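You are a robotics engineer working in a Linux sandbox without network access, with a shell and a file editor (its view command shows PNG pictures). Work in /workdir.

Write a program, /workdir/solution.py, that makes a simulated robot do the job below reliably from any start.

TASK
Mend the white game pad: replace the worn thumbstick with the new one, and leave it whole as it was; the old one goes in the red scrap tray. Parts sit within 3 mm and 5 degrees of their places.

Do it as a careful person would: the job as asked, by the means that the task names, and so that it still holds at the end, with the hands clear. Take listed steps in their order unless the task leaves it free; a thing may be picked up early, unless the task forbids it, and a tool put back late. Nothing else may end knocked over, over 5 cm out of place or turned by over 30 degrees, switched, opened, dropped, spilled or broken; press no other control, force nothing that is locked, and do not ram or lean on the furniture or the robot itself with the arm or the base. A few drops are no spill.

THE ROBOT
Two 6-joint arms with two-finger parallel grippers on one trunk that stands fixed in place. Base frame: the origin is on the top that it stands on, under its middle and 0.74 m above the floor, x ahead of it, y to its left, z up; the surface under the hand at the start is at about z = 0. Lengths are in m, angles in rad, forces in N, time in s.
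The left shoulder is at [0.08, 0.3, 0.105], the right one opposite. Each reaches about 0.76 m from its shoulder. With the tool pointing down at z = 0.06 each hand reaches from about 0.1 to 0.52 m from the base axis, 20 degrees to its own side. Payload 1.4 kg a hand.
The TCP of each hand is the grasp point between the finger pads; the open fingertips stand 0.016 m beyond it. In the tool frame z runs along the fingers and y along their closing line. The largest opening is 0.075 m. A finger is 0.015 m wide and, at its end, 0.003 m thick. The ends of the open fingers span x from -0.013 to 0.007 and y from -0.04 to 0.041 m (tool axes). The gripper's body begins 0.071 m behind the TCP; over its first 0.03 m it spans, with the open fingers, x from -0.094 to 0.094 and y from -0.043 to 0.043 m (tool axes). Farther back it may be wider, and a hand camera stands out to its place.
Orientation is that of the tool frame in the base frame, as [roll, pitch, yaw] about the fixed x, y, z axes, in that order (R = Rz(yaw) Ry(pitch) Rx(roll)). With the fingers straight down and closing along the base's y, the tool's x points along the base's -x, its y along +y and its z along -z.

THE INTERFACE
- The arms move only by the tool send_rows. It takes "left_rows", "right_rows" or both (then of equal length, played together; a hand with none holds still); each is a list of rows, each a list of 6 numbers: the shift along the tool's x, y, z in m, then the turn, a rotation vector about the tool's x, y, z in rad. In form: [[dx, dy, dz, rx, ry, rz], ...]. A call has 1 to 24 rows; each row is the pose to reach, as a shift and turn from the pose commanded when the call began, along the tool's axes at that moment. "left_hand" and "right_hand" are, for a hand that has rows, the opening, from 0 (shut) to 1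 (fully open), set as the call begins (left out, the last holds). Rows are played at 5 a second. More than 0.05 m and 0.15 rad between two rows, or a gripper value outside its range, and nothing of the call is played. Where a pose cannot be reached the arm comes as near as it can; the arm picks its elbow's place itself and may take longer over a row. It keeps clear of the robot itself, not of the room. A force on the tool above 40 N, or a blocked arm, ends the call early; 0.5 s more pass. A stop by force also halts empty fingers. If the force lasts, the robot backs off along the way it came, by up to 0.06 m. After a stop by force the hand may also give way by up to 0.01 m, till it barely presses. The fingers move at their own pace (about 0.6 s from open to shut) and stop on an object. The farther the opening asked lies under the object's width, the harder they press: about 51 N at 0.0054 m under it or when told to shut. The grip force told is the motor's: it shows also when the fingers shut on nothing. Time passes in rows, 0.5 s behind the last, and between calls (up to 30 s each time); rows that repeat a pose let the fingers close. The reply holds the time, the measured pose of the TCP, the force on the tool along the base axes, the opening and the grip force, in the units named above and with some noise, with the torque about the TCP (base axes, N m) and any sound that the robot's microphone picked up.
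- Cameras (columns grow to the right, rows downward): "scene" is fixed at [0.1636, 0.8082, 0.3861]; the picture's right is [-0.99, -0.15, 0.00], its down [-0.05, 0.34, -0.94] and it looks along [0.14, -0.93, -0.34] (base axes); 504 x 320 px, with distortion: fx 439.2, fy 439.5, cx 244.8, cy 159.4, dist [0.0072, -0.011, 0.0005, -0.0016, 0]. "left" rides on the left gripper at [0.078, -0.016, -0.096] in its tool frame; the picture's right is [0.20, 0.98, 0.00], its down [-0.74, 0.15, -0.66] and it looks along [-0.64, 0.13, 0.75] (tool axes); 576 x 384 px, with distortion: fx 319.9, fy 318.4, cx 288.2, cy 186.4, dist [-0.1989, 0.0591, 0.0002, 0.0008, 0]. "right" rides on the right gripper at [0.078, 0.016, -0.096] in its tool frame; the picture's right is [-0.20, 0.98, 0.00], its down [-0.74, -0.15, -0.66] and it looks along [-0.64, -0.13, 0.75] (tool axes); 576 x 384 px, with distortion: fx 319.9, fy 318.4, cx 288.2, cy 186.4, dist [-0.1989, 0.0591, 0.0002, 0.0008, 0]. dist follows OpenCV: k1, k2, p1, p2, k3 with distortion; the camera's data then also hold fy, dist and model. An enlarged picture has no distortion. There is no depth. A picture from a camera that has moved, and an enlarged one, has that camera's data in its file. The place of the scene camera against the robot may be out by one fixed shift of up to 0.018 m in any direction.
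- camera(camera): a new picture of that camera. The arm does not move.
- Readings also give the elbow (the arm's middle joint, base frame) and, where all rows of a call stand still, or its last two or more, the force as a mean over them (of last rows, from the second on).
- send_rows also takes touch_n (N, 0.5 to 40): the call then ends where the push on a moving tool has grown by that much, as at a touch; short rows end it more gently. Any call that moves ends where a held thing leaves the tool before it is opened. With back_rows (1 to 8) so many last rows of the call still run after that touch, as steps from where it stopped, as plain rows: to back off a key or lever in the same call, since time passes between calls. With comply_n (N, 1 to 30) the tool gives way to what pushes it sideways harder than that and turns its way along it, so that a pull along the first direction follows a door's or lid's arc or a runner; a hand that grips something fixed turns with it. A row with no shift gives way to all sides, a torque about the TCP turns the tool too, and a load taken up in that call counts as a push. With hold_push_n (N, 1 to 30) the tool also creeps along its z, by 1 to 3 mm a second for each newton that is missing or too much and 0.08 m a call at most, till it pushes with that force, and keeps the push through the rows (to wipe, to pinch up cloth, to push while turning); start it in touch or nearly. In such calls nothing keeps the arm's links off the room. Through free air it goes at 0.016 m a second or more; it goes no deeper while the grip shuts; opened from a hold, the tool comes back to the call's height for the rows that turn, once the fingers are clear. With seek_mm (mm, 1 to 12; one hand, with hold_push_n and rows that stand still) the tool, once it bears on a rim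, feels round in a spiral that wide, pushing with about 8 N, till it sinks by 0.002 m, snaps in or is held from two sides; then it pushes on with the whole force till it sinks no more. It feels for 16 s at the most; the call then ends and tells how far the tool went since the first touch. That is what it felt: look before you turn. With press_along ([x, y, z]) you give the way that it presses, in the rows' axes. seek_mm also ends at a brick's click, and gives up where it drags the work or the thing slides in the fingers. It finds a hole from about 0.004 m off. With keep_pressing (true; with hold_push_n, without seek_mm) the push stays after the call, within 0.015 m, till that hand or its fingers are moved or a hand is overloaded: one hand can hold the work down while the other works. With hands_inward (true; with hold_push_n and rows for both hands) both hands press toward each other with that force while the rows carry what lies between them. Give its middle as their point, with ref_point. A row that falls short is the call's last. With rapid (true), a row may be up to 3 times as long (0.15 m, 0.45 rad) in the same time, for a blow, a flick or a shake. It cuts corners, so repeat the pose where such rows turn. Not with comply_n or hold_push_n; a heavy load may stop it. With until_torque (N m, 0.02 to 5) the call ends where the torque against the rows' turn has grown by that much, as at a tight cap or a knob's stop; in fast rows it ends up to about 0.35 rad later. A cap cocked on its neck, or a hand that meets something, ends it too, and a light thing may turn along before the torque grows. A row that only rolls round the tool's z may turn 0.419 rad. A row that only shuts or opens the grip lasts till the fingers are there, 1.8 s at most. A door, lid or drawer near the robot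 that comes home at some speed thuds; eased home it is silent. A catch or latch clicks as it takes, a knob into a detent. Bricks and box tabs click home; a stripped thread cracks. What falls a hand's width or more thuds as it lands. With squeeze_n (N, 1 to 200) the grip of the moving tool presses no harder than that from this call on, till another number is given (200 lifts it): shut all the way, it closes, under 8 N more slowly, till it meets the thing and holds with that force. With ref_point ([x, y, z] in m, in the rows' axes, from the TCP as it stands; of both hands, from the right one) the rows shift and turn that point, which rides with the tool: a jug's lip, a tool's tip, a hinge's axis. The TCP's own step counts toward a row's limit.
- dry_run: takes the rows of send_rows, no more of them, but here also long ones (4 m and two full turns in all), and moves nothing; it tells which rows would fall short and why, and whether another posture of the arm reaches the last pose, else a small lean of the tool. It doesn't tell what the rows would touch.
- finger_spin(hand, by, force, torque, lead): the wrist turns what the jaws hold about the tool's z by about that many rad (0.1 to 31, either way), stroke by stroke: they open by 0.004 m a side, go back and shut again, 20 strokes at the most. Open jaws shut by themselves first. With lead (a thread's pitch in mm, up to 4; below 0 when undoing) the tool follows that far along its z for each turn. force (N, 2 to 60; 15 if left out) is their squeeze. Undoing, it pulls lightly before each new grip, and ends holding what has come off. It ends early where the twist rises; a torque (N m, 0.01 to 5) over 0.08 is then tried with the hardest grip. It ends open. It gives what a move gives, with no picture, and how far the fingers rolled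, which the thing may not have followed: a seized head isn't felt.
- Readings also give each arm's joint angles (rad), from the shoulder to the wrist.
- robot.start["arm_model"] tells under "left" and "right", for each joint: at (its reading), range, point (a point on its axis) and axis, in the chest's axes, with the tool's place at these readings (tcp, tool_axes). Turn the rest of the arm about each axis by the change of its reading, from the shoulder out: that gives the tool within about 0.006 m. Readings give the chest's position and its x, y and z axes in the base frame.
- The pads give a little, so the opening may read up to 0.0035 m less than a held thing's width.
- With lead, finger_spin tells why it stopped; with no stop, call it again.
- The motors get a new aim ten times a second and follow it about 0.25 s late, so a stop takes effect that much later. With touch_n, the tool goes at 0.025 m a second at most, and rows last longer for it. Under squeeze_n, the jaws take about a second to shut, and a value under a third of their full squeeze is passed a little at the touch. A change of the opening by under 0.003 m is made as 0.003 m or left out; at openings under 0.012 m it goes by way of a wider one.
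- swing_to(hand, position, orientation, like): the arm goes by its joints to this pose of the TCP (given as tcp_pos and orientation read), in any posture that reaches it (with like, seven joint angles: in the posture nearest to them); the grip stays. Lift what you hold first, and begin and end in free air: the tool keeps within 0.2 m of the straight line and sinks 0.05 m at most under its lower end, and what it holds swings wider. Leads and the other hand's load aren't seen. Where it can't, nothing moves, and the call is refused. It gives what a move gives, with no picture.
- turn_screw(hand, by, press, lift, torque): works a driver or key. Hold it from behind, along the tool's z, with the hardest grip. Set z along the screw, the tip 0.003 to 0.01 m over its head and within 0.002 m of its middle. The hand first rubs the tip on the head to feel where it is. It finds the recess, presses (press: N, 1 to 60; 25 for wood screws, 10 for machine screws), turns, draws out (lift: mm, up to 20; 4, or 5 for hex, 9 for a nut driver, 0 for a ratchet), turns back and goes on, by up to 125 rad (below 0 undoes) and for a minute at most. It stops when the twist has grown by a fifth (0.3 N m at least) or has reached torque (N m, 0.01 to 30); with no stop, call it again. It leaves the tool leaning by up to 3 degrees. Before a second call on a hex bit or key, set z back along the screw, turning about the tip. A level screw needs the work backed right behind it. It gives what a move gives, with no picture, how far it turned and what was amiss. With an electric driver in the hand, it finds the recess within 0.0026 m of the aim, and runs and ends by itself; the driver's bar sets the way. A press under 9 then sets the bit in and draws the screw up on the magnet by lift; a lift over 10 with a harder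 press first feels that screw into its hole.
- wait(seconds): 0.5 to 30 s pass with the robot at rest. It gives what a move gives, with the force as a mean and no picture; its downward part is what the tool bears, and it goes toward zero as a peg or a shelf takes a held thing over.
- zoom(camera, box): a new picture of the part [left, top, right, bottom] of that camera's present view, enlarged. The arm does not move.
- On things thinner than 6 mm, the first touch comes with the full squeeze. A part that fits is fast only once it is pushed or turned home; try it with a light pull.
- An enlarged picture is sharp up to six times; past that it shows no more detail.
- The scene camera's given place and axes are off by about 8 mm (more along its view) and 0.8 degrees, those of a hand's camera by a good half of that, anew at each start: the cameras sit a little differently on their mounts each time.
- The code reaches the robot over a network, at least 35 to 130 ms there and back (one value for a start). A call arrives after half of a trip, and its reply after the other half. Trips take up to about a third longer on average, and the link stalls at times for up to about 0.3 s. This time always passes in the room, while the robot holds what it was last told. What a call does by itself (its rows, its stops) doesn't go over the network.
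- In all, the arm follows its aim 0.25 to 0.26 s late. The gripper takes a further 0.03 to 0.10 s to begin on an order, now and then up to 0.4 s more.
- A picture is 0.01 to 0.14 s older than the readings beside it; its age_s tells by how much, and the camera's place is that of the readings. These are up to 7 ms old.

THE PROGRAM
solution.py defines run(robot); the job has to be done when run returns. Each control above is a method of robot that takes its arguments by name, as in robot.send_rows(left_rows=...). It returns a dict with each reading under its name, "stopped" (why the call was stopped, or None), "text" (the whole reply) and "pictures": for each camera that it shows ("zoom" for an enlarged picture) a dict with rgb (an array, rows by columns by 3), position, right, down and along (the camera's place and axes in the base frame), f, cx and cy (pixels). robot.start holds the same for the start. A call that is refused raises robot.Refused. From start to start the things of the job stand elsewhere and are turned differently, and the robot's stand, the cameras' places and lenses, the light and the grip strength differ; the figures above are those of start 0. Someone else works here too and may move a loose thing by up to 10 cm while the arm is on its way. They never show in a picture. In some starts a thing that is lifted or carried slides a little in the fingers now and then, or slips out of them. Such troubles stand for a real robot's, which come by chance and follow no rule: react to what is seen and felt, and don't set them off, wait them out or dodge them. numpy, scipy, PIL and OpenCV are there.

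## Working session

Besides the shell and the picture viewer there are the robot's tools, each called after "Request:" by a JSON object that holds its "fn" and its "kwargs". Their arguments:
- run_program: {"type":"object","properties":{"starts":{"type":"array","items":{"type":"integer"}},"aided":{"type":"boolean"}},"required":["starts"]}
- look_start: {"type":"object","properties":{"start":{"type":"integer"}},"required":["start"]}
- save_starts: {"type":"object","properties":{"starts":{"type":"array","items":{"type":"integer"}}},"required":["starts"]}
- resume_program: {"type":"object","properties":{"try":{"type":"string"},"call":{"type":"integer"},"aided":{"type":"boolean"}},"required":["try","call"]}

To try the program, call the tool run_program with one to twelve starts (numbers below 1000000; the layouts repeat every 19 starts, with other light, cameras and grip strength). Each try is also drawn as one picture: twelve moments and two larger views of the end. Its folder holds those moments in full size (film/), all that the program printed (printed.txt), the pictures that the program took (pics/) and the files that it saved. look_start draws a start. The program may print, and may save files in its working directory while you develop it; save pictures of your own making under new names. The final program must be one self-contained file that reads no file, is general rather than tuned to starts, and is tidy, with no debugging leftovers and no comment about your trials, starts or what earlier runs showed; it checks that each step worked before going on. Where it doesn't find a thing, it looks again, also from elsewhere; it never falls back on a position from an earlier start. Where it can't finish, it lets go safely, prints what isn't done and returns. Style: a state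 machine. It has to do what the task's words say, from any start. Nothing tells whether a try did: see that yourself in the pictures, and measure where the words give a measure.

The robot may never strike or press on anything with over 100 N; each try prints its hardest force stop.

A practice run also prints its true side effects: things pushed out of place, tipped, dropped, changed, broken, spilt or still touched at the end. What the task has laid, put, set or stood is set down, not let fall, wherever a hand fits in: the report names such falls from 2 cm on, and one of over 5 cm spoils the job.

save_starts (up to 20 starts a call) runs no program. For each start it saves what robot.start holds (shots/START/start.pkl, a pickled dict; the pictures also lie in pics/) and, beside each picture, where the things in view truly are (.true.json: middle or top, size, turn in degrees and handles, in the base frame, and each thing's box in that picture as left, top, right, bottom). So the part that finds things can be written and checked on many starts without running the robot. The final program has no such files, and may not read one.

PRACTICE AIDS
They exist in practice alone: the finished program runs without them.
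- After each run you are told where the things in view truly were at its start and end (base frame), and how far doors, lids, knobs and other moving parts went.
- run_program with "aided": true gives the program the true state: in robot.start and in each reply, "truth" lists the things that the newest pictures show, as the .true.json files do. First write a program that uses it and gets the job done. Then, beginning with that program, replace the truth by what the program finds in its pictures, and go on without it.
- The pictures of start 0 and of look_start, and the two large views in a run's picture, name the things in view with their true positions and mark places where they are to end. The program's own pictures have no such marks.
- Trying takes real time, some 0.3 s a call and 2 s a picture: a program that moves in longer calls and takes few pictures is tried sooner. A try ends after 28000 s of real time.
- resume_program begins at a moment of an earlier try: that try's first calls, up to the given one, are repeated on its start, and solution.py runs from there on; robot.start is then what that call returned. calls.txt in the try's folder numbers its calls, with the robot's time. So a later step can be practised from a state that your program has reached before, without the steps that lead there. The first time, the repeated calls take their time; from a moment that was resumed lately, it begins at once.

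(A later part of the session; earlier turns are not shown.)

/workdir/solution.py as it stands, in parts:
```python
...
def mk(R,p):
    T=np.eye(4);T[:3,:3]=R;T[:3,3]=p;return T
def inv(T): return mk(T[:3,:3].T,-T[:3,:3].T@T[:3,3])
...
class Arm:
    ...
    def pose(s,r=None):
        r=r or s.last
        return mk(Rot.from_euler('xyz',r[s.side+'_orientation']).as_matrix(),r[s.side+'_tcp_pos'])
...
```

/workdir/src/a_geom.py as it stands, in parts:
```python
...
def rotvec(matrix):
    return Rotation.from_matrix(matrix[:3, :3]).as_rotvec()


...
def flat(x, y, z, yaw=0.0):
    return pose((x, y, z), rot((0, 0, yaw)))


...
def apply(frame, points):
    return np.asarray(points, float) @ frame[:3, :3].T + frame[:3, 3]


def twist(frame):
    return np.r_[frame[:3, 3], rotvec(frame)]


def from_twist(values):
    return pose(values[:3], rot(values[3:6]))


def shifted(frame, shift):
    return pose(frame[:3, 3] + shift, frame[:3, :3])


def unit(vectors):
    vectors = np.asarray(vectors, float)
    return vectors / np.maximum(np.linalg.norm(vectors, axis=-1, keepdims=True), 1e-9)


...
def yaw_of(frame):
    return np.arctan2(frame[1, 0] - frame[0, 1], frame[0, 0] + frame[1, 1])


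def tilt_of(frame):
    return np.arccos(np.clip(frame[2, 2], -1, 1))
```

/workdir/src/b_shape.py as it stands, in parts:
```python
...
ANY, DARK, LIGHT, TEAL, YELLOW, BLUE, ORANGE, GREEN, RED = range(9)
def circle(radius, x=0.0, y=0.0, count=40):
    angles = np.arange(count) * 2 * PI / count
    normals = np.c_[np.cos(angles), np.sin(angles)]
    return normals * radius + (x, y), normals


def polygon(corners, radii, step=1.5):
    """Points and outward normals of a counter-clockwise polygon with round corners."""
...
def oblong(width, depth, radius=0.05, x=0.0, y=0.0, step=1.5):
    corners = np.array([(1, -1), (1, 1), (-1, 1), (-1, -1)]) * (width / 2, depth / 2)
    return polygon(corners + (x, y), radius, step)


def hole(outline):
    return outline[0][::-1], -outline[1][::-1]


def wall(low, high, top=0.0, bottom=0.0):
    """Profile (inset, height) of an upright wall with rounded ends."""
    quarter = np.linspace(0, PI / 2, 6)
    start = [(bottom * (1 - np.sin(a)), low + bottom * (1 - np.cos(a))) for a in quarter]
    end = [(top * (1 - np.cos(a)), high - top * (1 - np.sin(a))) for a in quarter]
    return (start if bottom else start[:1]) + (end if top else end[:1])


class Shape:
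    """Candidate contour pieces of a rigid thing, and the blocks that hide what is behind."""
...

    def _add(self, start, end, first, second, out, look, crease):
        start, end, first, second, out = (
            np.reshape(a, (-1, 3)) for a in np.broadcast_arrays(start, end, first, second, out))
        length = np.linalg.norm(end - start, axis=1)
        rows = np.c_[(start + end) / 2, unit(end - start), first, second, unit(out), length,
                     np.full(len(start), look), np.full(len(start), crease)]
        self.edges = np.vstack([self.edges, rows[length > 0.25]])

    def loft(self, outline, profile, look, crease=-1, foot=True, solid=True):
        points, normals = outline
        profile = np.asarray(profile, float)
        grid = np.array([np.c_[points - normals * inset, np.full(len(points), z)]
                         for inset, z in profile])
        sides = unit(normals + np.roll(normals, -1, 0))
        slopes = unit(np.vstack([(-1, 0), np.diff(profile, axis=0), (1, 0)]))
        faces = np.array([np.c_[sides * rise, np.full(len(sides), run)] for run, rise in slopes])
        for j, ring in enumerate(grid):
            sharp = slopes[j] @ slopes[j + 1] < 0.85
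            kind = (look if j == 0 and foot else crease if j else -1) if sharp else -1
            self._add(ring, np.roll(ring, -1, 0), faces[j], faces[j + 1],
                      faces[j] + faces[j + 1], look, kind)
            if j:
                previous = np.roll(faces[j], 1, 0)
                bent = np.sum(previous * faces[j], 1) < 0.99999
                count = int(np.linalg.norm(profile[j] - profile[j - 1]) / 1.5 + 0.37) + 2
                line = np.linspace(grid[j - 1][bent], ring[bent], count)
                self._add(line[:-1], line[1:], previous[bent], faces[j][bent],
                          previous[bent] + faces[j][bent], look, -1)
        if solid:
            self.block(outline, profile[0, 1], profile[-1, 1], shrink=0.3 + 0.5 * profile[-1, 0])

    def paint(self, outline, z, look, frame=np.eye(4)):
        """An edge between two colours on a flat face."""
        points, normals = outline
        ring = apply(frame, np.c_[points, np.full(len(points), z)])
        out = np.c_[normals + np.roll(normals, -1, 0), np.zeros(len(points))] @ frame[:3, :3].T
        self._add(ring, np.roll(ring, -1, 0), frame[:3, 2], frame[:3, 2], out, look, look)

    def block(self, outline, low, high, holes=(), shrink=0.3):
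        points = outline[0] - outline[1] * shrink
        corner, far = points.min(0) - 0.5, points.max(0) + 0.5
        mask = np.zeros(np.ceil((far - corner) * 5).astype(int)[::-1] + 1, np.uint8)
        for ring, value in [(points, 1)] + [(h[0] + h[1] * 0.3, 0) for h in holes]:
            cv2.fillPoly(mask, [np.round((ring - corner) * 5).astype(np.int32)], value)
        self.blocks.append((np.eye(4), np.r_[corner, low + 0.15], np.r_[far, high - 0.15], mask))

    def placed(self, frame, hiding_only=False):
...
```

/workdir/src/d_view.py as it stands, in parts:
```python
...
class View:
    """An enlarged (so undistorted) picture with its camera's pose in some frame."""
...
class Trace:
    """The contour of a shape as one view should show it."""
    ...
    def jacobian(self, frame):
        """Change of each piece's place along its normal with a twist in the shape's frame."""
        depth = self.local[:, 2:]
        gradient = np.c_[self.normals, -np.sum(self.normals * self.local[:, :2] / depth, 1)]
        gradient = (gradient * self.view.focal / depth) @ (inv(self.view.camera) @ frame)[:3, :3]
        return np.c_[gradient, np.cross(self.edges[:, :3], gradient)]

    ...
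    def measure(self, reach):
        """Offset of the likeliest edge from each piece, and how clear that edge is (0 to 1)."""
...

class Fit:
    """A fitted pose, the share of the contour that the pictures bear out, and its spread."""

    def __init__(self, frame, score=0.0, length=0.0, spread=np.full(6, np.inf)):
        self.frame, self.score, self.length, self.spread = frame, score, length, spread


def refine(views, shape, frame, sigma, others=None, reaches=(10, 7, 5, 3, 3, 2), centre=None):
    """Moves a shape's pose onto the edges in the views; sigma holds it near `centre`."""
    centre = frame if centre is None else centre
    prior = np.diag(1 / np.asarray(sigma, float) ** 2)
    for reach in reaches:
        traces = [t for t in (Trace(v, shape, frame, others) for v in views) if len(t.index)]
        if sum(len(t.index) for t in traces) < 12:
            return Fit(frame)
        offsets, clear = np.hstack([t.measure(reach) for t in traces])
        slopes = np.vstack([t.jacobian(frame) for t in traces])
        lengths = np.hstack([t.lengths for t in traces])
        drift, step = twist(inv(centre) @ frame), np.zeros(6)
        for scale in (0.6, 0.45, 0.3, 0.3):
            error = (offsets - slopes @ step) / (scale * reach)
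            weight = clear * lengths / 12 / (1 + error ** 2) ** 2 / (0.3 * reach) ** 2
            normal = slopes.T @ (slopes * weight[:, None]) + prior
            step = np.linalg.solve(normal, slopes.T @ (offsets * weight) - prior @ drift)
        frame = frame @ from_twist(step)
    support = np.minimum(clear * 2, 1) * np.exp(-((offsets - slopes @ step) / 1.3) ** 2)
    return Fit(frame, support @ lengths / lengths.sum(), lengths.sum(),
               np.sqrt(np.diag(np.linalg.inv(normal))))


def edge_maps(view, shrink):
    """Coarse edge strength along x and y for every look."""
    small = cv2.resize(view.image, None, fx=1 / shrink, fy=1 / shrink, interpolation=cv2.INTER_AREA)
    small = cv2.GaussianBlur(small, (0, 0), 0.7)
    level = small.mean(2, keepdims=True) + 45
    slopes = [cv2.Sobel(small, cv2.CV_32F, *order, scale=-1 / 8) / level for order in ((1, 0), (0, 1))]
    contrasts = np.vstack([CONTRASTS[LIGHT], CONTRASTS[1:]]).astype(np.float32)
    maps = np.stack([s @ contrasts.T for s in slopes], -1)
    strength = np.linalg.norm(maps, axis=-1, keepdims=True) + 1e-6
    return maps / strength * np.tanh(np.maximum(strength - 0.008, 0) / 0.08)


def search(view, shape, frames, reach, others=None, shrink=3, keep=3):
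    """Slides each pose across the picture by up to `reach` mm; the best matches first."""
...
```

```bash
cd /workdir && cat > src/c_parts.py <<'E'
# --------------------------------------------------------------------------
# The parts, each with its origin in the middle of its underside.  The pad's
# frame lies on the mat under the face plate: x to the disc, y off the grips.
# --------------------------------------------------------------------------
STICK_PLACES = [(-26, -7.3), (26, -7.3)]
POST_PLACES = [(-51, 8.7), (51, 8.7)]


def plate_shape():
    shape = Shape()
    outline = oblong(131.3, 57.3, 4.8, step=2.5)
    shape.loft(outline, wall(0, 26, 2.5), ANY, solid=False)
    holes = [circle(10.65, *place) for place in STICK_PLACES]
    for ring in holes:
        shape.loft(hole(ring), wall(24, 26), LIGHT, crease=LIGHT, foot=False, solid=False)
    shape.block(outline, 24, 26, holes, shrink=2.8)
    shape.block(outline, 0, 24, [oblong(127, 53, 4)], shrink=0.4)
    for x in (-11, 11):
        shape.paint(oblong(9.2, 4.3, 0.3, x, 15.7, 1), 26.3, DARK)
    return shape


def stick_shape(worn):
    shape = Shape()
    shape.loft(oblong(24, 24, step=1), wall(0, 10.3), ANY, crease=ANY)
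    for k in range(4):
        side = pose(rotation=rot((0, 0, k * PI / 2)) @ rot((PI / 2, 0, 0)))
        shape.paint(oblong(13.7, 4.35, y=7.45, step=0.7), 12, TEAL, side)
    shape.loft(circle(7.45, count=32), wall(10.3, 12), DARK)
    shape.loft(circle(3, count=24), wall(16, 32.2), DARK, foot=False)
    shape.loft(circle(8.43), wall(32.2, 41.1, 1.75), ANY if worn else DARK, foot=False)
    if not worn:
        shape.paint(circle(6.42), 41.4, TEAL)
        shape.paint(hole(circle(4.5)), 41.4, TEAL)
    return shape


def disc_shape():
    shape = Shape()
    shape.loft(circle(11.8), wall(0, 9.3, 1.6), BLUE)
    for x, y in circle(6.92, count=4)[0]:
        shape.loft(circle(3.78, x, y, 20), wall(9.3, 10.4), YELLOW)
    return shape


def cross_shape():
    shape = Shape()
    arm = [(11.3, -3.75, 0), (11.3, 3.75, 0), (3.75, 3.75, 0)]
    corners = np.vstack([apply(flat(0, 0, 0, k * PI / 2), arm)[:, :2] for k in range(4)])
    shape.loft(polygon(corners, [0.4, 0.4, 0.05] * 4, 1), wall(0, 9.7, 0.4), DARK)
    return shape


def fingertip_shape(width):
    """Those edges of the open fingers that stand out against the mat, in the tool's frame."""
    shape = Shape()
    for side in (-1, 1):
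        mirror = np.array([1, side, 1])
        for start, end, faces, out, count in (
                ((6.25, 3.35, 13.3), (6.28, 5.3, 2.2), ((1, 0, 0), (-1, 0, 0)), (0, 1, 0), 12),
                ((6.5, 1.25, 16), (6.5, 2.35, 16), ((1, 0, 0), (-1, 0, 0)), (0, 0, 1), 4),
                ((3.9, 0, 16), (-3.7, 0, 16), ((0, -1, 0), (0, 0, 1)), (0, -1, 0.2), 8),
                ((-7.5, 0, 13.4), (-26.6, 0.27, -8.7), ((0, -1, 0), (-1, 0, 0)), (0, -1, 0), 12)):
            line = (np.linspace(start, end, count + 1) + (0, width / 2, 0)) * mirror
            shape.add(line[:-1], line[1:], faces[0] * mirror, faces[1] * mirror, out * mirror, DARK, -1)
    return shape


# Corners (x, y outwards from the inner face, z) of convex bodies that hold one finger.
FINGER_BODIES = [
    [(x, y, z) for z, xs, thick in ((16, (6.5, -5.5), 3), (0, (6.5, -19.5), 5.7), (-12, (10, -30), 8))
     for x in xs for y in (0, thick)],
    [(x, y, z) for z, xs, thick in ((-5, (8, -24), 6.5), (-60, (24, -70), 25)) for x in xs for y in (0, thick)]]


E
sed -i 's/self\._add(/self.add(/; s/def _add(/def add(/' src/b_shape.py && sed -i 's/s\._add(/s.add(/' dev/t4.py
python3 - <<'E'
s=open('/workdir/src/d_view.py').read()
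a=s.index('class Fit:');b=s.index('def edge_maps')
s=s[:a]+'''class Fit:
    """A fitted pose, its covariance, and the share of the contour that the pictures bear out."""

    def __init__(self, frame, covariance, score=0.0, length=0.0):
        self.frame, self.covariance, self.score, self.length = frame, covariance, score, length


def refine(views, shape, frame, centre, covariance, others=None, reaches=(10, 7, 5, 3, 3, 2)):
    """Moves a shape's pose onto the edges in the views; the covariance holds it near `centre`."""
    prior = np.linalg.inv(covariance)
    for reach in reaches:
        traces = [t for t in (Trace(v, shape, frame, others) for v in views) if len(t.index)]
        if sum(len(t.index) for t in traces) < 12:
            return Fit(frame, covariance)
        offsets, clear = np.hstack([t.measure(reach) for t in traces])
        slopes = np.vstack([t.jacobian(frame) for t in traces])
        lengths = np.hstack([t.lengths for t in traces])
        drift, step = twist(inv(centre) @ frame), np.zeros(6)
        for scale in (0.6, 0.45, 0.3, 0.3):
            error = (offsets - slopes @ step) / (scale * reach)
            weight = clear * lengths / 12 / (1 + error ** 2) ** 2 / max(0.3 * reach, 1.2) ** 2
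            normal = slopes.T @ (slopes * weight[:, None]) + prior
            step = np.linalg.solve(normal, slopes.T @ (offsets * weight) - prior @ drift)
        frame = frame @ from_twist(step)
    support = np.minimum(clear * 2, 1) * np.exp(-((offsets - slopes @ step) / 1.3) ** 2)
    return Fit(frame, np.linalg.inv(normal), support @ lengths / lengths.sum(), lengths.sum())


'''+s[b:]
open('/workdir/src/d_view.py','w').write(s)
E
cat > src/e_arm.py <<'E'
# --------------------------------------------------------------------------
# The arms.  Their joints are springs with dry friction, and their readings
# are off by some degrees: moves are planned in joint space with the friction
# allowed for, and every sighting of a thing lying flat corrects the readings.
# The world is the base frame, lifted to the top of the mat.
# --------------------------------------------------------------------------
MAT_TOP = 6.0
STIFFNESS = np.array([80, 80, 80, 10, 10, 10]) * 1000.0  # N mm / rad
FRICTION = np.array([7, 25, 18, 21, 15, 13]) / 1000  # lag of a moving joint, rad
PLAY = np.array([3, 2, 1, 3, 2.5, 1.2]) / 1000  # a motor leads its link by up to this
PLAY_RATE = np.array([0.75, 0.08, 0.05, 0.12, 0.15, 0.09])


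def pointing_down(position, yaw=0.0):
    """The tool straight down; at yaw 0 its camera stands on the robot's side."""
    return pose(position, rot((0, 0, yaw)) @ np.diag([-1.0, 1.0, -1.0]))


def between(start, end, share):
    turn = rotvec(end[:3, :3] @ start[:3, :3].T)
    return pose(start[:3, 3] + share * (end[:3, 3] - start[:3, 3]), rot(share * turn) @ start[:3, :3])


def distance(start, end):
    """How far two poses are apart: (mm, rad)."""
    step = twist(inv(start) @ end)
    return np.linalg.norm(step[:3]), np.linalg.norm(step[3:])


class Trouble(Exception):
    """Something did not go as planned; the message says what."""


class Chain:
    """Forward and inverse kinematics of one arm."""

    JOINTS = [0, 1, 3, 4, 5, 6]

    def __init__(self, model, chest):
        origin = np.array(chest) * 1000 - (0, 0, MAT_TOP)
        self.rest = np.array(model["at"])[self.JOINTS]
        self.low, self.high = np.array(model["range"])[self.JOINTS].T
        self.points = np.array(model["point"])[self.JOINTS] * 1000 + origin
        self.axes = unit(np.array(model["axis"])[self.JOINTS])
        axes = Rotation.from_matrix(np.array(model["tool_axes"]).T).as_matrix()
        self.tool = pose(np.array(model["tcp"]) * 1000 + origin, axes)

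    def motion(self, joints):
        """The tool's pose, and its shift and turn (base axes) for each joint."""
        frame, axes, points = np.eye(4), np.empty((6, 3)), np.empty((6, 3))
        for i, (axis, point) in enumerate(zip(self.axes, self.points)):
            axes[i], points[i] = frame[:3, :3] @ axis, apply(frame, point)
            turn = rot(axis * (joints[i] - self.rest[i]))
            frame = frame @ pose(point - turn @ point, turn)
        frame = frame @ self.tool
        return frame, np.vstack([np.cross(axes, frame[:3, 3] - points).T, axes.T])

    def forward(self, joints):
        return self.motion(joints)[0]

    def solve(self, target, joints):
        """Joint angles for a pose, found from those given; None if there are none."""
        scale = np.array([1, 1, 1, 200, 200, 200])
        for _ in range(40):
            frame, slopes = self.motion(joints)
            error = scale * np.r_[target[:3, 3] - frame[:3, 3], rotvec(target[:3, :3] @ frame[:3, :3].T)]
            if np.abs(error).max() < 0.01:
                return joints
            slopes = slopes * scale[:, None]
            step = np.linalg.solve(slopes.T @ slopes + 4 * np.eye(6), slopes.T @ error)
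            joints = joints + step * min(1, 0.4 / np.abs(step).max())
        return None

    def margin(self, joints):
        return min((joints - self.low).min(), (self.high - joints).min())


class Arm:
    """One arm with its gripper and camera."""

    def __init__(self, robot, side):
        self.robot, self.side = robot, side
        self.chain = Chain(robot.start["arm_model"][side], robot.start["chest position"])
        self.read(robot.start)
        self.aim = self.joints.copy()  # joint angles of the pose last commanded
        self.lag = np.array([-FRICTION, FRICTION])  # aim less reading, going down and up
        self.bias = np.zeros(6)  # true less read joint angles, here
        self.doubt = np.diag(np.full(6, 0.04 ** 2))  # covariance of the bias
        self.lens = robot.start["pictures"][side]
        axes = Rotation.from_matrix(np.c_[self.lens["right"], self.lens["down"], self.lens["along"]])
        camera = pose(np.array(self.lens["position"]) * 1000 - (0, 0, MAT_TOP), axes.as_matrix())
        self.mount = inv(self.chain.forward(self.joints)) @ camera

    def read(self, reply):
        axes = Rotation.from_euler("xyz", reply[self.side + "_orientation"]).as_matrix()
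        tool = pose(np.array(reply[self.side + "_tcp_pos"]) * 1000 - (0, 0, MAT_TOP), axes)
        joints = np.array(reply[self.side + "_joint angles"])[Chain.JOINTS]
        finer = self.chain.solve(tool, joints)
        self.joints = joints if finer is None else finer
        self.force = np.array(reply[self.side + "_contact_force"])
        self.width = reply[self.side + "_grip_width"] * 1000
        self.reply = reply

    def moved(self, reply):
        before = self.joints
        self.read(reply)
        way = np.abs(self.joints - before)
        spread = 0.0015 + 0.15 * np.minimum(way, 0.1) + 0.1 * way[1:4].max() ** 0.5 * np.minimum(way.max(), 0.1)
        self.doubt = self.doubt + np.diag(spread ** 2)
        excess = np.sqrt(np.maximum(np.diag(self.doubt) / 0.04 ** 2, 1))
        self.doubt = self.doubt / np.outer(excess, excess)

    @property
    def links(self):
        """The best guess of the true joint angles."""
        return self.joints + self.bias - np.clip(PLAY_RATE * (self.aim - self.joints), -PLAY, PLAY)

    @property
    def tool(self):
        return self.chain.forward(self.links)

    def joints_for(self, target, seed=None, margin=0.04):
        """True joint angles for a pose, or None if it is out of reach."""
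        links = self.chain.solve(target, self.links if seed is None else seed)
        return links if links is not None and self.chain.margin(links - self.bias) > margin else None

    # ---- moving ----

    def play(self, aims, opening=None, **options):
        """Sends joint aims as rows, with more rows between them where a step is too long."""
        poses = [self.chain.forward(self.aim)]
        for before, after in zip([self.aim] + aims[:-1], aims):
            shift, turn = distance(poses[-1], self.chain.forward(after))
            count = int(max(shift / 45, turn / 0.135)) + 1
            poses += [self.chain.forward(j) for j in np.linspace(before, after, count + 1)[1:]]
        if opening is not None:
            options[self.side + "_hand"] = float(np.clip(opening / 75, 0, 1))
        for first in range(0, len(poses) - 1, 24):
            rows = [twist(inv(poses[first]) @ p) / (1000, 1000, 1000, 1, 1, 1) for p in poses[first + 1:first + 25]]
            self.moved(self.robot.send_rows(**{self.side + "_rows": [r.tolist() for r in rows]}, **options))
            if self.reply["stopped"]:
                self.aim = self.joints.copy()
                raise Trouble(f"the {self.side} arm was stopped: {self.reply['stopped']}")
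        self.aim = aims[-1]

    def follow(self, path, opening=None, free=True):
        """Takes the links along a list of true joint angles, leading each joint by its friction."""
        before, lead, aims = self.links, self.lag.mean(0), []
        start = before
        for links in path:
            step = links - before
            going = np.abs(step) > 0.0008
            lag = np.where(step > 0, self.lag[1] + PLAY, self.lag[0] - PLAY)
            lead, before = np.where(going, lag, lead), np.where(going, links, before)
            aims.append(before - self.bias + lead)
        self.play(aims[:1] + aims + aims[-1:], opening)
        lag = self.aim - self.joints
        rising = (lead > self.lag.mean(0)).astype(int)
        sliding = (self.links - start) * (2 * rising - 1) > 0.003
        short = (path[-1] - self.links) * (2 * rising - 1) > 0.002
        for j in np.flatnonzero((sliding | short) & free):
            seen = lag[j] + (2 * rising[j] - 1) * (0 if sliding[j] else 0.002)
            if abs(seen - self.lag[rising[j], j]) < 0.025:
                self.lag[rising[j], j] += 0.5 * (seen - self.lag[rising[j], j])

    def line(self, start, target, step=25.0, seed=None):
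        """True joint angles along a straight line, slowing down towards its end."""
        shift, turn = distance(start, target)
        count = int(max(shift / step, turn / 0.11)) + 1
        shares = np.r_[np.arange(1, count), count - 0.4, count - 0.1, count] / count
        path = []
        for share in shares:
            seed = self.joints_for(between(start, target, share), seed)
            if seed is None:
                raise Trouble(f"the {self.side} arm cannot reach {np.round(target[:3, 3])}")
            path.append(seed)
        return path

    def go(self, target, step=25.0, opening=None, free=True):
        self.follow(self.line(self.tool, target, step), opening, free)

    def swing(self, links):
        """Goes by the joints, and leaves the commanded pose exactly known."""
        aim = links - self.bias
        target = self.chain.forward(aim)
        self.moved(self.robot.swing_to(
            hand=self.side, position=((target[:3, 3] + (0, 0, MAT_TOP)) / 1000).tolist(),
            orientation=Rotation.from_matrix(target[:3, :3]).as_euler("xyz").tolist(),
            like=np.insert(aim, 2, 0).tolist()))
        self.aim = aim

    def relaxed(self):
        return self.links - self.bias + self.lag.mean(0)

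    def grip(self, opening, squeeze=200, rows=4):
        self.play([self.relaxed()] * rows, opening, squeeze_n=squeeze)

    def pushing(self, links, force):
        """Joint aims with which the tool, held at these angles, pushes with a force (world axes)."""
        give = self.chain.motion(links)[1][:3].T @ force / STIFFNESS
        return links - self.bias + self.lag.mean(0) + give

    # ---- seeing ----

    def cover(self):
        bodies = [(np.array(body) + (0, self.width / 2, 0)) * (1, side, 1)
                  for body in FINGER_BODIES for side in (-1, 1)]
        return [ConvexHull(apply(inv(self.mount), body)).equations - (0, 0, 0, 1.0) for body in bodies]

    def picture(self, points=None, most=5.0):
        """An undistorted picture, enlarged as far as these world points allow."""
        lens, box = self.lens, np.array([0.0, 0.0, 576.0, 384.0])
        if points is not None:
            local = apply(inv(self.tool @ self.mount), points)
            plane = (local[:, :2] / np.maximum(local[:, 2:], 20)).clip(-1.2, 1.2)
            square = np.minimum(np.sum(plane ** 2, 1, keepdims=True), 1.8)
            plane *= 1 + lens["dist"][0] * square + lens["dist"][1] * square ** 2
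            pixels = (plane * lens["f"] + (lens["cx"], lens["cy"])).clip(0, box[2:])
            share = np.clip((np.ptp(pixels, axis=0) / box[2:]).max(), 1 / most, 1)
            half = share * box[2:] / 2
            middle = ((pixels.min(0) + pixels.max(0)) / 2).clip(half, box[2:] - half)
            box = np.r_[middle - half, middle + half]
        picture = self.robot.zoom(camera=self.side, box=box.tolist())["pictures"]["zoom"]
        return View(picture, self.tool @ self.mount, self.cover())

    def calibrate(self):
        """Finds the camera's true place on the hand from the open fingertips."""
        tips = [(x, y, z) for x, z in ((12, 22), (-28, -10), (12, 0)) for y in (-50, 50)]
        view = self.picture(apply(self.tool, tips))
        view.camera, view.cover = self.mount, ()
        shape = fingertip_shape(75)
        covariance = np.diag(np.array([5, 5, 5, 0.006, 0.006, 0.006]) ** 2)
        starts = search(view, shape, [pose((0, 0, z)) for z in (-6, -3, 0, 3, 6)], 12, shrink=2)
        fit = max((refine([view], shape, s, np.eye(4), covariance) for s in starts), key=lambda f: f.score)
        if fit.score > 0.6:
            self.mount = inv(fit.frame) @ self.mount
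        return fit

    def sway(self, frame):
        """How a thing seems to move, in its own frame, with an error in each joint's bias."""
        tool, slopes = self.chain.motion(self.links)
        shift = slopes[:3] + np.cross(slopes[3:].T, frame[:3, 3] - tool[:3, 3]).T
        return -np.vstack([frame[:3, :3].T @ shift, frame[:3, :3].T @ slopes[3:]])

    def expect(self, frame, play, turn):
        """Covariance of the seeming pose of a level thing whose place is known to play and turn."""
        sway = self.sway(frame)
        return sway @ self.doubt @ sway.T + np.diag(np.array([play, play, 0.2, 0.002, 0.002, turn]) ** 2)

    def learn(self, fit, guess, covariance):
        """Corrects the bias from a level thing's fit, and gives that thing's pose."""
        seen = inv(self.tool) @ fit.frame
        gain = self.doubt @ self.sway(guess).T @ np.linalg.inv(covariance)
        guess = guess @ flat(0, 0, 0, 0)
        self.bias = self.bias + gain @ twist(inv(guess) @ fit.frame)
        self.doubt = self.doubt - gain @ (covariance - fit.covariance) @ gain.T
        return self.tool @ seen


E
cat > dev/common.py <<'E'
import pickle,time
np.set_printoptions(precision=2,suppress=True,linewidth=200)
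COL=[(255,0,255),(255,0,0),(0,255,0),(255,128,0),(0,0,255),(255,255,0),(0,255,255),(255,255,255),(0,255,255)]
def draw(view,items,k=1):
    im=cv2.resize(view.rgb,None,fx=k,fy=k,interpolation=cv2.INTER_CUBIC)
    for it in items:
        t=Trace(view,*it)
        for p,l in zip(t.pixels,t.looks): cv2.circle(im,tuple(int(x) for x in np.round(((p+0.5)*k-0.5)*16)),int(8*k) if k>1 else 10,COL[l],-1,cv2.LINE_AA,4)
    return im
def grid(ims,out,cols=3):
    h=max(i.shape[0] for i in ims);w=max(i.shape[1] for i in ims)
    W=np.zeros((h*((len(ims)+cols-1)//cols),w*min(cols,len(ims)),3),np.uint8)
    for i,m in enumerate(ims): W[h*(i//cols):h*(i//cols)+m.shape[0],w*(i%cols):w*(i%cols)+m.shape[1]]=m
    cv2.imwrite(out,W[...,::-1])
def truth(r,name):
    t=r['truth']
    if isinstance(t,dict): t=t['things']
    return [x for x in t if x['name']==name and 'centre' in x]
def tw(F): return twist(F)*[1,1,1,57.3,57.3,57.3]
def fl(F): return np.r_[F[:3,3],yaw_of(F)/DEG,tilt_of(F)/DEG]
E
cat > dev/mk.sh <<'E'
#!/bin/bash
# usage: dev/mk.sh exp.py   -> solution.py = src + common + exp
cd /workdir; cat src/[a-e]_*.py dev/common.py "$@" > solution.py
E
chmod +x dev/mk.sh
cat > dev/x0.py <<'E'
PLATE,DISC,CROSS,GOOD,WORN=plate_shape(),disc_shape(),cross_shape(),stick_shape(0),stick_shape(1)
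SEAT=dict(plate=flat(0,0,14),cross=flat(*POST_PLACES[0],40),disc=flat(*POST_PLACES[1],40),worn=flat(*STICK_PLACES[0],14),good=flat(*STICK_PLACES[1],14))
SH=dict(plate=PLATE,cross=CROSS,disc=DISC,worn=WORN,good=GOOD)
def assembly(*names):
    s=Shape()
    for n in names: s=s+SH[n].placed(SEAT[n])
    return s
BOX=[(x,y,z) for x in(-70,70) for y in(-33,33) for z in(10,56)]
REC=[]
def keep(arm,v,tag,**kw): REC.append(dict(tag=tag,v=v,tool=arm.tool,mount=arm.mount,width=arm.width,**kw))
def see(arm,shape,guess,reach=6,play=3,turn=0.05,box=BOX,others=None,tag=''):
    pts=apply(guess,box);c=pts.mean(0);pts=pts+unit(pts-c)*reach
    v=arm.picture(pts);cov=arm.expect(guess,play,turn)
    starts=[guess] if reach<3 else []
    ax=v.camera[:3,2]
    starts+=search(v,shape,[shifted(guess,ax*d)@flat(0,0,0,a) for d in((-12,0,12) if reach>10 else (0,)) for a in ((-.07,0,.07) if reach>10 else (0,))],reach,others,keep=2)
    fit=max((refine([v],shape,s,guess,cov,others) for s in starts),key=lambda f:f.score)
    keep(arm,v,tag,frame=fit.frame,score=fit.score)
    if fit.score<0.3: print('low score',tag,fit.score);return guess,fit
    F=arm.learn(fit,guess,cov)
    return F,fit
def level(F,z=0): return flat(F[0,3],F[1,3],z,yaw_of(F))
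def align(arm,shape,F,rel,tol=0.6,n=6,**kw):
    for i in range(n):
        arm.go(level(F)@rel)
        F,fit=see(arm,shape,level(F),**kw)
        e=tw(inv(rel)@inv(F)@arm.tool)
        print('  align',i,'score %.2f'%fit.score,'err',e,'F',fl(F),'lag',np.round(arm.lag*1000).astype(int).tolist())
        if np.hypot(*e[:2])<tol and abs(e[2])<1.2: break
    return level(F)
def begin(robot):
    L=Arm(robot,'left')
    t=truth(robot.start,'face plate')[0];F=flat(t['centre'][0]*1000,t['centre'][1]*1000,0,t['yaw']*DEG)
    L.swing(L.joints_for(pointing_down((340,60,70),-0.3)))
    f=L.calibrate();print('calib',f.score,tw(f.frame))
    return L,F
def dump(): pickle.dump([dict(e,v=dict(e['v'].__dict__,image=None)) for e in REC],open('rec.pkl','wb'))
E
cat > dev/x1.py <<'E'
def run(robot):
  try:
    L,F=begin(robot)
    W=assembly('plate','cross','disc','worn','good')
    rel=pointing_down((-51,8.7,100),PI/2)
    L.go(F@pointing_down((0,0,100),PI/2))
    F,fit=see(L,W,F,30,20,0.1);print(fit.score,fl(F),L.bias*1000)
    F=align(L,W,F,pointing_down((-51,8.7,75),PI/2))
    L.grip(40)
    F=align(L,W,F,pointing_down((-51,8.7,57.5),PI/2))
    L.grip(0,30,6);print('w',L.width,L.reply['left_gripper_force'])
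    F,fit=see(L,W,F);print(fit.score,fl(F),tw(inv(F)@L.tool))
    T=L.tool;l0=L.links
    W2=assembly('plate','disc','worn','good')
    for dz in(2,4,7,10,15,20):
        L.go(shifted(T,(0,0,dz)),free=False)
        v=L.picture(apply(F,BOX));keep(L,v,'pull%d'%dz)
        f=refine([v],W2,F,F,np.diag(np.array([5,5,5,.1,.1,.1])**2),reaches=(14,10,7,5,3,3,2))
        print(dz,'tool',tw(inv(T)@L.tool),'F',L.force,'pad',f.score,tw(inv(F)@f.frame),L.reply['text'].split('\n')[-1][:80])
  finally: dump()
E
dev/mk.sh dev/x0.py dev/x1.py; python3 -c "import solution"
```

```text
(no output)
```

Request:
{"fn": "run_program", "kwargs": {"starts": [2], "aided": true}}

```text
start 2: the program ran to its end; ended at 31 s after 33 calls; force stops 0; side effects: gamepad cross is still touched; picture: runs/013_start2/film.png
truly, at the start (base frame, m): game pad body middle [0.354, 0.169, 0.029], turned -81.0 degrees; thumbstick middle [0.225, -0.095, 0.027], turned -90.0 degrees; thumbstick middle [0.373, 0.146, 0.041], turned -81.0 degrees; stick bracket middle [0.374, 0.172, 0.029], turned -81.0 degrees; face plate middle [0.376, 0.172, 0.033], turned -81.0 degrees; direction cross middle [0.377, 0.224, 0.051], turned -81.0 degrees; button disc middle [0.393, 0.123, 0.052], turned -81.0 degrees; worn thumbstick middle [0.365, 0.197, 0.041], turned -81.0 degrees; red scrap tray middle [0.305, -0.19, 0.019], turned -90.0 degrees; beige work mat middle [0.305, 0.065, 0.003], turned -90.0 degrees; white usb plug middle [0.386, 0.55, 0.006], turned -180.0 degrees; white usb plug middle [0.424, 0.55, 0.006], turned 180.0 degrees; black video plug middle [0.349, 0.55, 0.006], turned 180.0 degrees; blue usb plug middle [0.461, 0.55, 0.006], turned -180.0 degrees; blue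 usb plug middle [0.499, 0.55, 0.006], turned 180.0 degrees; game pad leaflet middle [0.619, -0.033, 0.133], turned -83.0 degrees
truly, at the end (base frame, m): game pad body middle [0.356, 0.169, 0.043], turned -81.0 degrees; thumbstick middle [0.225, -0.095, 0.027], turned -90.0 degrees; thumbstick middle [0.376, 0.146, 0.054], turned -81.0 degrees; stick bracket middle [0.376, 0.172, 0.043], turned -81.0 degrees; face plate middle [0.379, 0.173, 0.047], turned -81.0 degrees; direction cross middle [0.38, 0.224, 0.066], turned -81.0 degrees; button disc middle [0.395, 0.123, 0.065], turned -81.0 degrees; worn thumbstick middle [0.367, 0.197, 0.055], turned -81.0 degrees; red scrap tray middle [0.305, -0.19, 0.019], turned -90.0 degrees; beige work mat middle [0.305, 0.065, 0.003], turned -90.0 degrees; white usb plug middle [0.386, 0.55, 0.006], turned -180.0 degrees; black video plug middle [0.349, 0.55, 0.006], turned 180.0 degrees; white usb plug middle [0.424, 0.55, 0.006], turned 180.0 degrees; game pad leaflet middle [0.619, -0.033, 0.133], turned -83.0 degrees; blue usb plug middle [0.461, 0.55, 0.006], turned -180.0 degrees; blue usb plug middle [0.499, 0.55, 0.006], turned 180.0 degrees
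06227979231989 [380.68 179.18   0.18 -81.77   0.01] [  9.16  -3.61  -4.62 -11.62  65.02   3.88]
  align 0 score 0.77 err [ 0.11  0.03  3.24 -0.13  0.74 -0.06] F [380.51 179.19   0.   -81.71   0.  ] lag [[-5, -31, -25, -22, -14, -13], [7, 25, 18, 24, 14, 16]]
  align 1 score 0.75 err [ 1.81 -0.44  1.46 -0.11  0.16  0.24] F [380.4  179.22  -0.   -81.72   0.01] lag [[-5, -29, -25, -20, -14, -13], [5, 25, 13, 24, 14, 16]]
  align 2 score 0.74 err [-0.59 -1.18  0.44 -0.11 -0.09  0.17] F [380.28 179.41   0.01 -81.71   0.01] lag [[-8, -29, -24, -20, -17, -13], [5, 24, 13, 24, 14, 16]]
  align 3 score 0.75 err [0.32 0.3  1.39 0.24 0.31 0.1 ] F [380.39 179.22   0.01 -81.71   0.  ] lag [[-7, -31, -24, -20, -14, -11], [5, 24, 12, 24, 14, 16]]
  align 4 score 0.77 err [-0.74 -0.75 -0.79 -0.13 -0.15 -0.06] F [380.32 179.35  -0.01 -81.68   0.  ] lag [[-7, -31, -22, -20, -14, -11], [4, 24, 12, 23, 13, 14]]
  align 5 score 0.75 err [ 1.04 -0.43  0.27 -0.04  0.14 -0.08] F [380.49 179.11  -0.01 -81.66   0.01] lag [[-9, -31, -22, -20, -14, -14], [4, 24, 11, 23, 13, 14]]
  align 0 score 0.71 err [ 0.01  0.25 -0.39 -0.09  0.46 -0.21] F [380.16 179.24   0.   -81.72   0.01] lag [[-8, -31, -22, -24, -14, -14], [4, 22, 16, 23, 13, 14]]
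w 22.1 26.7
0.7189424184919199 [380.23 179.42  -0.03 -81.62   0.02] [ -51.02    8.71   57.73  127.21 -126.86    0.53]
2 tool [ 0.17 -0.02 -1.11  0.01  0.09  0.02] F [-1.7  0.3 -5.1] pad 0.7390871271194367 [-0.42 -0.32  0.76  0.06  0.58 -0.14] chest axes: [[1.0, 0.0, 0.0], [0.0, 1.0, 0.0], [0.0, 0.0, 1.0]]
4 tool [-0.63  0.71 -2.22 -0.   -0.03 -0.03] F [ 0.8 -0.2 -5.3] pad 0.7290016656645345 [-1.32  0.76  1.61  0.31  0.82 -0.06] chest axes: [[1.0, 0.0, 0.0], [0.0, 1.0, 0.0], [0.0, 0.0, 1.0]]
7 tool [-1.4  -0.3  -3.65  0.   -0.27 -0.02] F [ 0.3 -0.3 -6.2] pad 0.7308394356974734 [-0.35  1.93  2.84  0.67  0.92 -0.02] chest axes: [[1.0, 0.0, 0.0], [0.0, 1.0, 0.0], [0.0, 0.0, 1.0]]
10 tool [-1.    0.11 -6.39 -0.12 -0.07  0.02] F [ 1.  -0.5 -5.7] pad 0.7301593426211619 [-0.93  1.35  5.52  0.52  1.08 -0.04] chest axes: [[1.0, 0.0, 0.0], [0.0, 1.0, 0.0], [0.0, 0.0, 1.0]]
15 tool [ -1.31  -0.11 -10.5   -0.12  -0.07   0.03] F [-0.2  0.2 -6. ] pad 0.21498918045699486 [-3.68  0.09  3.06  0.95  3.39  0.99] chest axes: [[1.0, 0.0, 0.0], [0.0, 1.0, 0.0], [0.0, 0.0, 1.0]]
20 tool [ -0.84  -0.61 -15.08  -0.12   0.04   0.05] F [ 0.1 -0.7 -7.1] pad 0.19779063153337792 [ 0.39 -0.04  3.08 -1.3   0.47 -0.33] chest axes: [[1.0, 0.0, 0.0], [0.0, 1.0, 0.0], [0.0, 0.0, 1.0]]
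```

```bash
cd /workdir && ls runs/013_start2/film; head -5 runs/013_start2/printed.txt
```

```text
00_0s.png
01_6s.png
02_6s.png
03_11s.png
04_11s.png
05_16s.png
06_16s.png
07_22s.png
08_22s.png
09_27s.png
10_27s.png
11_31s.png
calib 0.8593693457436412 [-5.82  3.83  4.59 -0.12 -0.01  0.1 ]
0.7706227979231989 [380.68 179.18   0.18 -81.77   0.01] [  9.16  -3.61  -4.62 -11.62  65.02   3.88]
  align 0 score 0.77 err [ 0.11  0.03  3.24 -0.13  0.74 -0.06] F [380.51 179.19   0.   -81.71   0.  ] lag [[-5, -31, -25, -22, -14, -13], [7, 25, 18, 24, 14, 16]]
  align 1 score 0.75 err [ 1.81 -0.44  1.46 -0.11  0.16  0.24] F [380.4  179.22  -0.   -81.72   0.01] lag [[-5, -29, -25, -20, -14, -13], [5, 25, 13, 24, 14, 16]]
  align 2 score 0.74 err [-0.59 -1.18  0.44 -0.11 -0.09  0.17] F [380.28 179.41   0.01 -81.71   0.01] lag [[-8, -29, -24, -20, -17, -13], [5, 24, 13, 24, 14, 16]]
```

View /workdir/runs/013_start2/film.png

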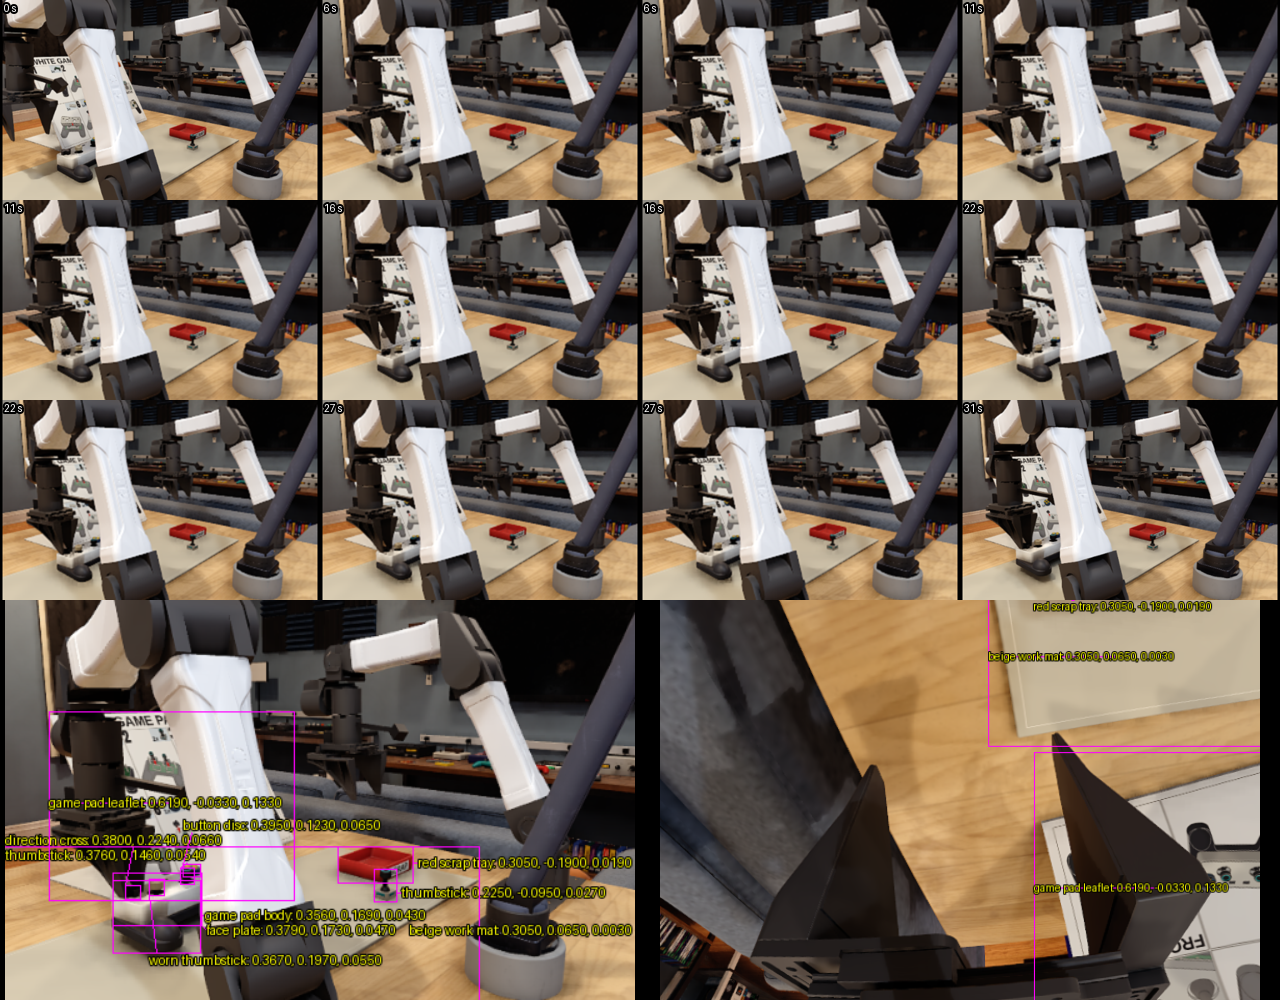

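```bash
cd /workdir
python3 - <<'E'
import json,glob
for s in range(19):
    T={}
    for f in glob.glob(f'shots/{s}/**/*.true.json',recursive=True):
        t=json.load(open(f));t=t['things'] if isinstance(t,dict) else t
        for x in t:
            if 'centre' in x:
                n=x['name']
                if n=='thumbstick' and x['centre'][2]<0.03: n='new'
                T[n]=[round(v*1000) for v in x['centre'][:2]]+[x['yaw']]
    print(s,*[f"{k[:5]}{T.get(k)}" for k in('face plate','new','red scrap tray','game pad leaflet')],[v for k,v in T.items() if 'mat' in k])
E
```

```text
0 face [285, 233, -82.0] new[225, -45, -90.0] red s[305, -140, -90.0] game [589, 149, -93.0] [[305, 115, -90.0]]
1 face [333, 162, -68.0] new[275, -145, -90.0] red s[355, -240, -90.0] game None []
2 face [376, 172, -81.0] new[225, -95, -90.0] red s[305, -190, -90.0] game [619, -33, -83.0] [[305, 65, -90.0]]
3 face [323, 103, -103.0] new[275, -145, -90.0] red s[355, -240, -90.0] game None []
4 face [419, 150, -43.0] new[275, -145, -90.0] red s[355, -240, -90.0] game None []
5 face [410, 72, -92.0] new[275, -45, -90.0] red s[355, -140, -90.0] game [683, 144, -87.0] [[355, 115, -90.0]]
6 face [279, 152, -94.0] new[225, -95, -90.0] red s[305, -190, -90.0] game [592, 118, -93.0] [[305, 65, -90.0]]Traceback (most recent call last):
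  File "<stdin>", line 10, in <module>
KeyError: 'yaw'
```

```bash
cd /workdir && cat > dev/layouts.py <<'E'
import json,glob
for s in range(19):
    T={}
    for f in glob.glob(f'shots/{s}/**/*.true.json',recursive=True):
        t=json.load(open(f));t=t['things'] if isinstance(t,dict) else t
        for x in t:
            if 'centre' in x:
                n=x['name']
                if n=='thumbstick' and x['centre'][2]<0.03: n='new'
                T[n]=[round(v*1000) for v in x['centre'][:2]]+[x.get('yaw')]
    print(s,*[f"{k[:5]}{T.get(k)}" for k in('face plate','new','red scrap tray','game pad leaflet')],[v for k,v in T.items() if 'mat' in k])
E
python3 dev/layouts.py | tail -12
cat > dev/x2.py <<'E'
def holding(tip,azimuth,tilt,roll):
    T=pointing_down((0,0,0),0);T=pose(rotation=rot((0,0,azimuth))@rot((0,-tilt,0)))@T@flat(0,0,0,roll)
    return shifted(T,np.array(tip)-T[:3,2]*16)
def dry(arm,T):
    r=twist(inv(arm.chain.forward(arm.aim))@T)/(1000,1000,1000,1,1,1)
    return arm.robot.dry_run(**{arm.side+'_rows':[r.tolist()]})['text']
def run(robot):
    L=Arm(robot,'left');R=Arm(robot,'right')
    P=flat(310,60,30,-35*DEG)
    L.swing(L.joints_for(P@pointing_down((0,8,40))))
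    for tilt in(30,45,60):
      for roll in(90,-90,0):
        H=P@holding((0,-140,40),PI/2,tilt*DEG,roll*DEG)
        q=R.joints_for(H)
        print('==',tilt,roll,q)
        if q is None: continue
        try: R.swing(q)
        except Exception as e: print('refused',e);continue
        for y in(-100,-80,-60,-45,-30,-20,-10):
            t=dry(R,P@holding((0,y,40),PI/2,tilt*DEG,roll*DEG))
            if y==-100: ok=t
            if t!=ok or (y==-100 and tilt==30 and roll==90): print(y,t[:300])
            if t!=ok: break
E
dev/mk.sh dev/x0.py dev/x2.py
```

```text
7 face [327, 203, -42.0] new[225, -95, -90.0] red s[305, -190, -90.0] game [606, 52, -95.0] [[305, 65, -90.0]]
8 face [335, 145, -109.0] new[275, -145, -90.0] red s[355, -240, -90.0] game None []
9 face [427, 188, -75.0] new[275, -45, -90.0] red s[355, -140, -90.0] game [668, 87, -91.0] [[355, 115, -90.0]]
10 face [358, 168, -136.0] new[275, -95, -90.0] red s[355, -190, -90.0] game None [[355, 65, -90.0]]
11 face [448, 80, -94.0] new[334, -24, -94.0] red s[355, -140, -90.0] game [665, 93, -79.0] [[355, 115, -90.0], [340, 250, -90.0]]
12 face [390, 60, -74.0] new[225, -45, -90.0] red s[305, -140, -90.0] game [631, 18, -77.0] [[305, 115, -90.0]]
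13 face [378, 182, -93.0] new[225, -95, -90.0] red s[305, -190, -90.0] game [615, 127, -97.0] [[305, 65, -90.0]]
14 face [362, 168, -110.0] new[337, -82, 136.0] red s[355, -190, -90.0] game None [[355, 65, -90.0]]
15 face [377, 114, -76.0] new[225, -45, -90.0] red s[305, -140, -90.0] game [618, 59, -77.0] [[305, 115, -90.0]]
16 face [316, 187, -118.0] new[286, -74, -169.0] red s[305, -190, -90.0] game None [[305, 65, -90.0]]
17 face [325, 181, -119.0] new[225, -95, -90.0] red s[305, -190, -90.0] game None [[305, 65, -90.0]]
18 face [428, 88, -109.0] new[275, -45, -90.0] red s[355, -140, -90.0] game None [[355, 115, -90.0]]
```

Request:
{"fn": "run_program", "kwargs": {"starts": [0], "aided": true}}

```text
start 0: the program ran to its end; ended at 17 s after 68 calls; force stops 0; side effects: none; picture: runs/014_start0/film.png
truly, at the start (base frame, m): game pad body middle [0.262, 0.23, 0.029], turned -82.0 degrees; thumbstick middle [0.225, -0.045, 0.027], turned -90.0 degrees; thumbstick middle [0.281, 0.206, 0.041], turned -82.0 degrees; stick bracket middle [0.282, 0.233, 0.029], turned -82.0 degrees; face plate middle [0.285, 0.233, 0.033], turned -82.0 degrees; direction cross middle [0.287, 0.285, 0.051], turned -82.0 degrees; button disc middle [0.301, 0.184, 0.052], turned -82.0 degrees; worn thumbstick middle [0.274, 0.258, 0.041], turned -82.0 degrees; red scrap tray middle [0.305, -0.14, 0.019], turned -90.0 degrees; beige work mat middle [0.305, 0.115, 0.003], turned -90.0 degrees; game pad leaflet middle [0.589, 0.149, 0.133], turned -93.0 degrees; white usb plug middle [0.424, 0.6, 0.006], turned 180.0 degrees; blue usb plug middle [0.461, 0.6, 0.006], turned -180.0 degrees; blue usb plug middle [0.499, 0.6, 0.006], turned 180.0 degrees
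truly, at the end (base frame, m): game pad body middle [0.262, 0.23, 0.029], turned -82.0 degrees; thumbstick middle [0.225, -0.045, 0.027], turned -90.0 degrees; thumbstick middle [0.281, 0.206, 0.041], turned -82.0 degrees; stick bracket middle [0.282, 0.233, 0.029], turned -82.0 degrees; face plate middle [0.285, 0.233, 0.033], turned -82.0 degrees; direction cross middle [0.287, 0.285, 0.051], turned -82.0 degrees; button disc middle [0.301, 0.184, 0.052], turned -82.0 degrees; worn thumbstick middle [0.274, 0.258, 0.041], turned -82.0 degrees; red scrap tray top [0.305, -0.14, 0.01], turned -90.0 degrees; beige work mat middle [0.305, 0.115, 0.003], turned -90.0 degrees; red scrap tray middle [0.305, -0.14, 0.019], turned -90.0 degrees; game pad leaflet middle [0.589, 0.149, 0.133], turned -93.0 degrees
== 30 90 [ 0.76 -0.35  2.38  0.6   1.47  1.4 ]
-100 every row is in reach
-20 right hand would fall short: row 1 (row 1: the arm would meet the other arm; short by 0.006 m and 0.0 rad; no clear posture reaches the last pose from here; it does with the tool turned by [0.244, 0.017, 0.087] rad about the base axes)
== 30 -90 [ 1.18 -0.35  2.38  0.6   1.68 -1.38]
== 30 0 [ 0.97 -0.23  2.21  0.64  1.57  0.01]
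-60 right hand would fall short: row 1 (row 1: the arm would meet the other arm; short by 0.011 m and 0.0 rad; no clear posture reaches the last pose from here; it does with the tool turned by [-0.122, -0.192, -0.14] rad about the base axes)
== 45 90 [ 0.72 -0.55  2.65  0.27  1.4   1.4 ]
== 45 -90 [ 1.22 -0.55  2.65  0.27  1.76 -1.38]
== 45 0 [ 0.97 -0.47  2.49  0.34  1.58  0.01]
-10 right hand would fall short: row 1 (row 1: the arm would meet the other arm; short by 0.005 m and 0.0 rad; no clear posture reaches the last pose from here; it does with the tool turned by [0.227, 0.0, 0.14] rad about the base axes)
== 60 90 [ 0.67 -0.68  2.92 -0.13  1.32  1.42]
== 60 -90 [ 1.27 -0.67  2.92 -0.13  1.84 -1.41]
== 60 0 [ 0.97 -0.67  2.76  0.    1.58  0.01]
```

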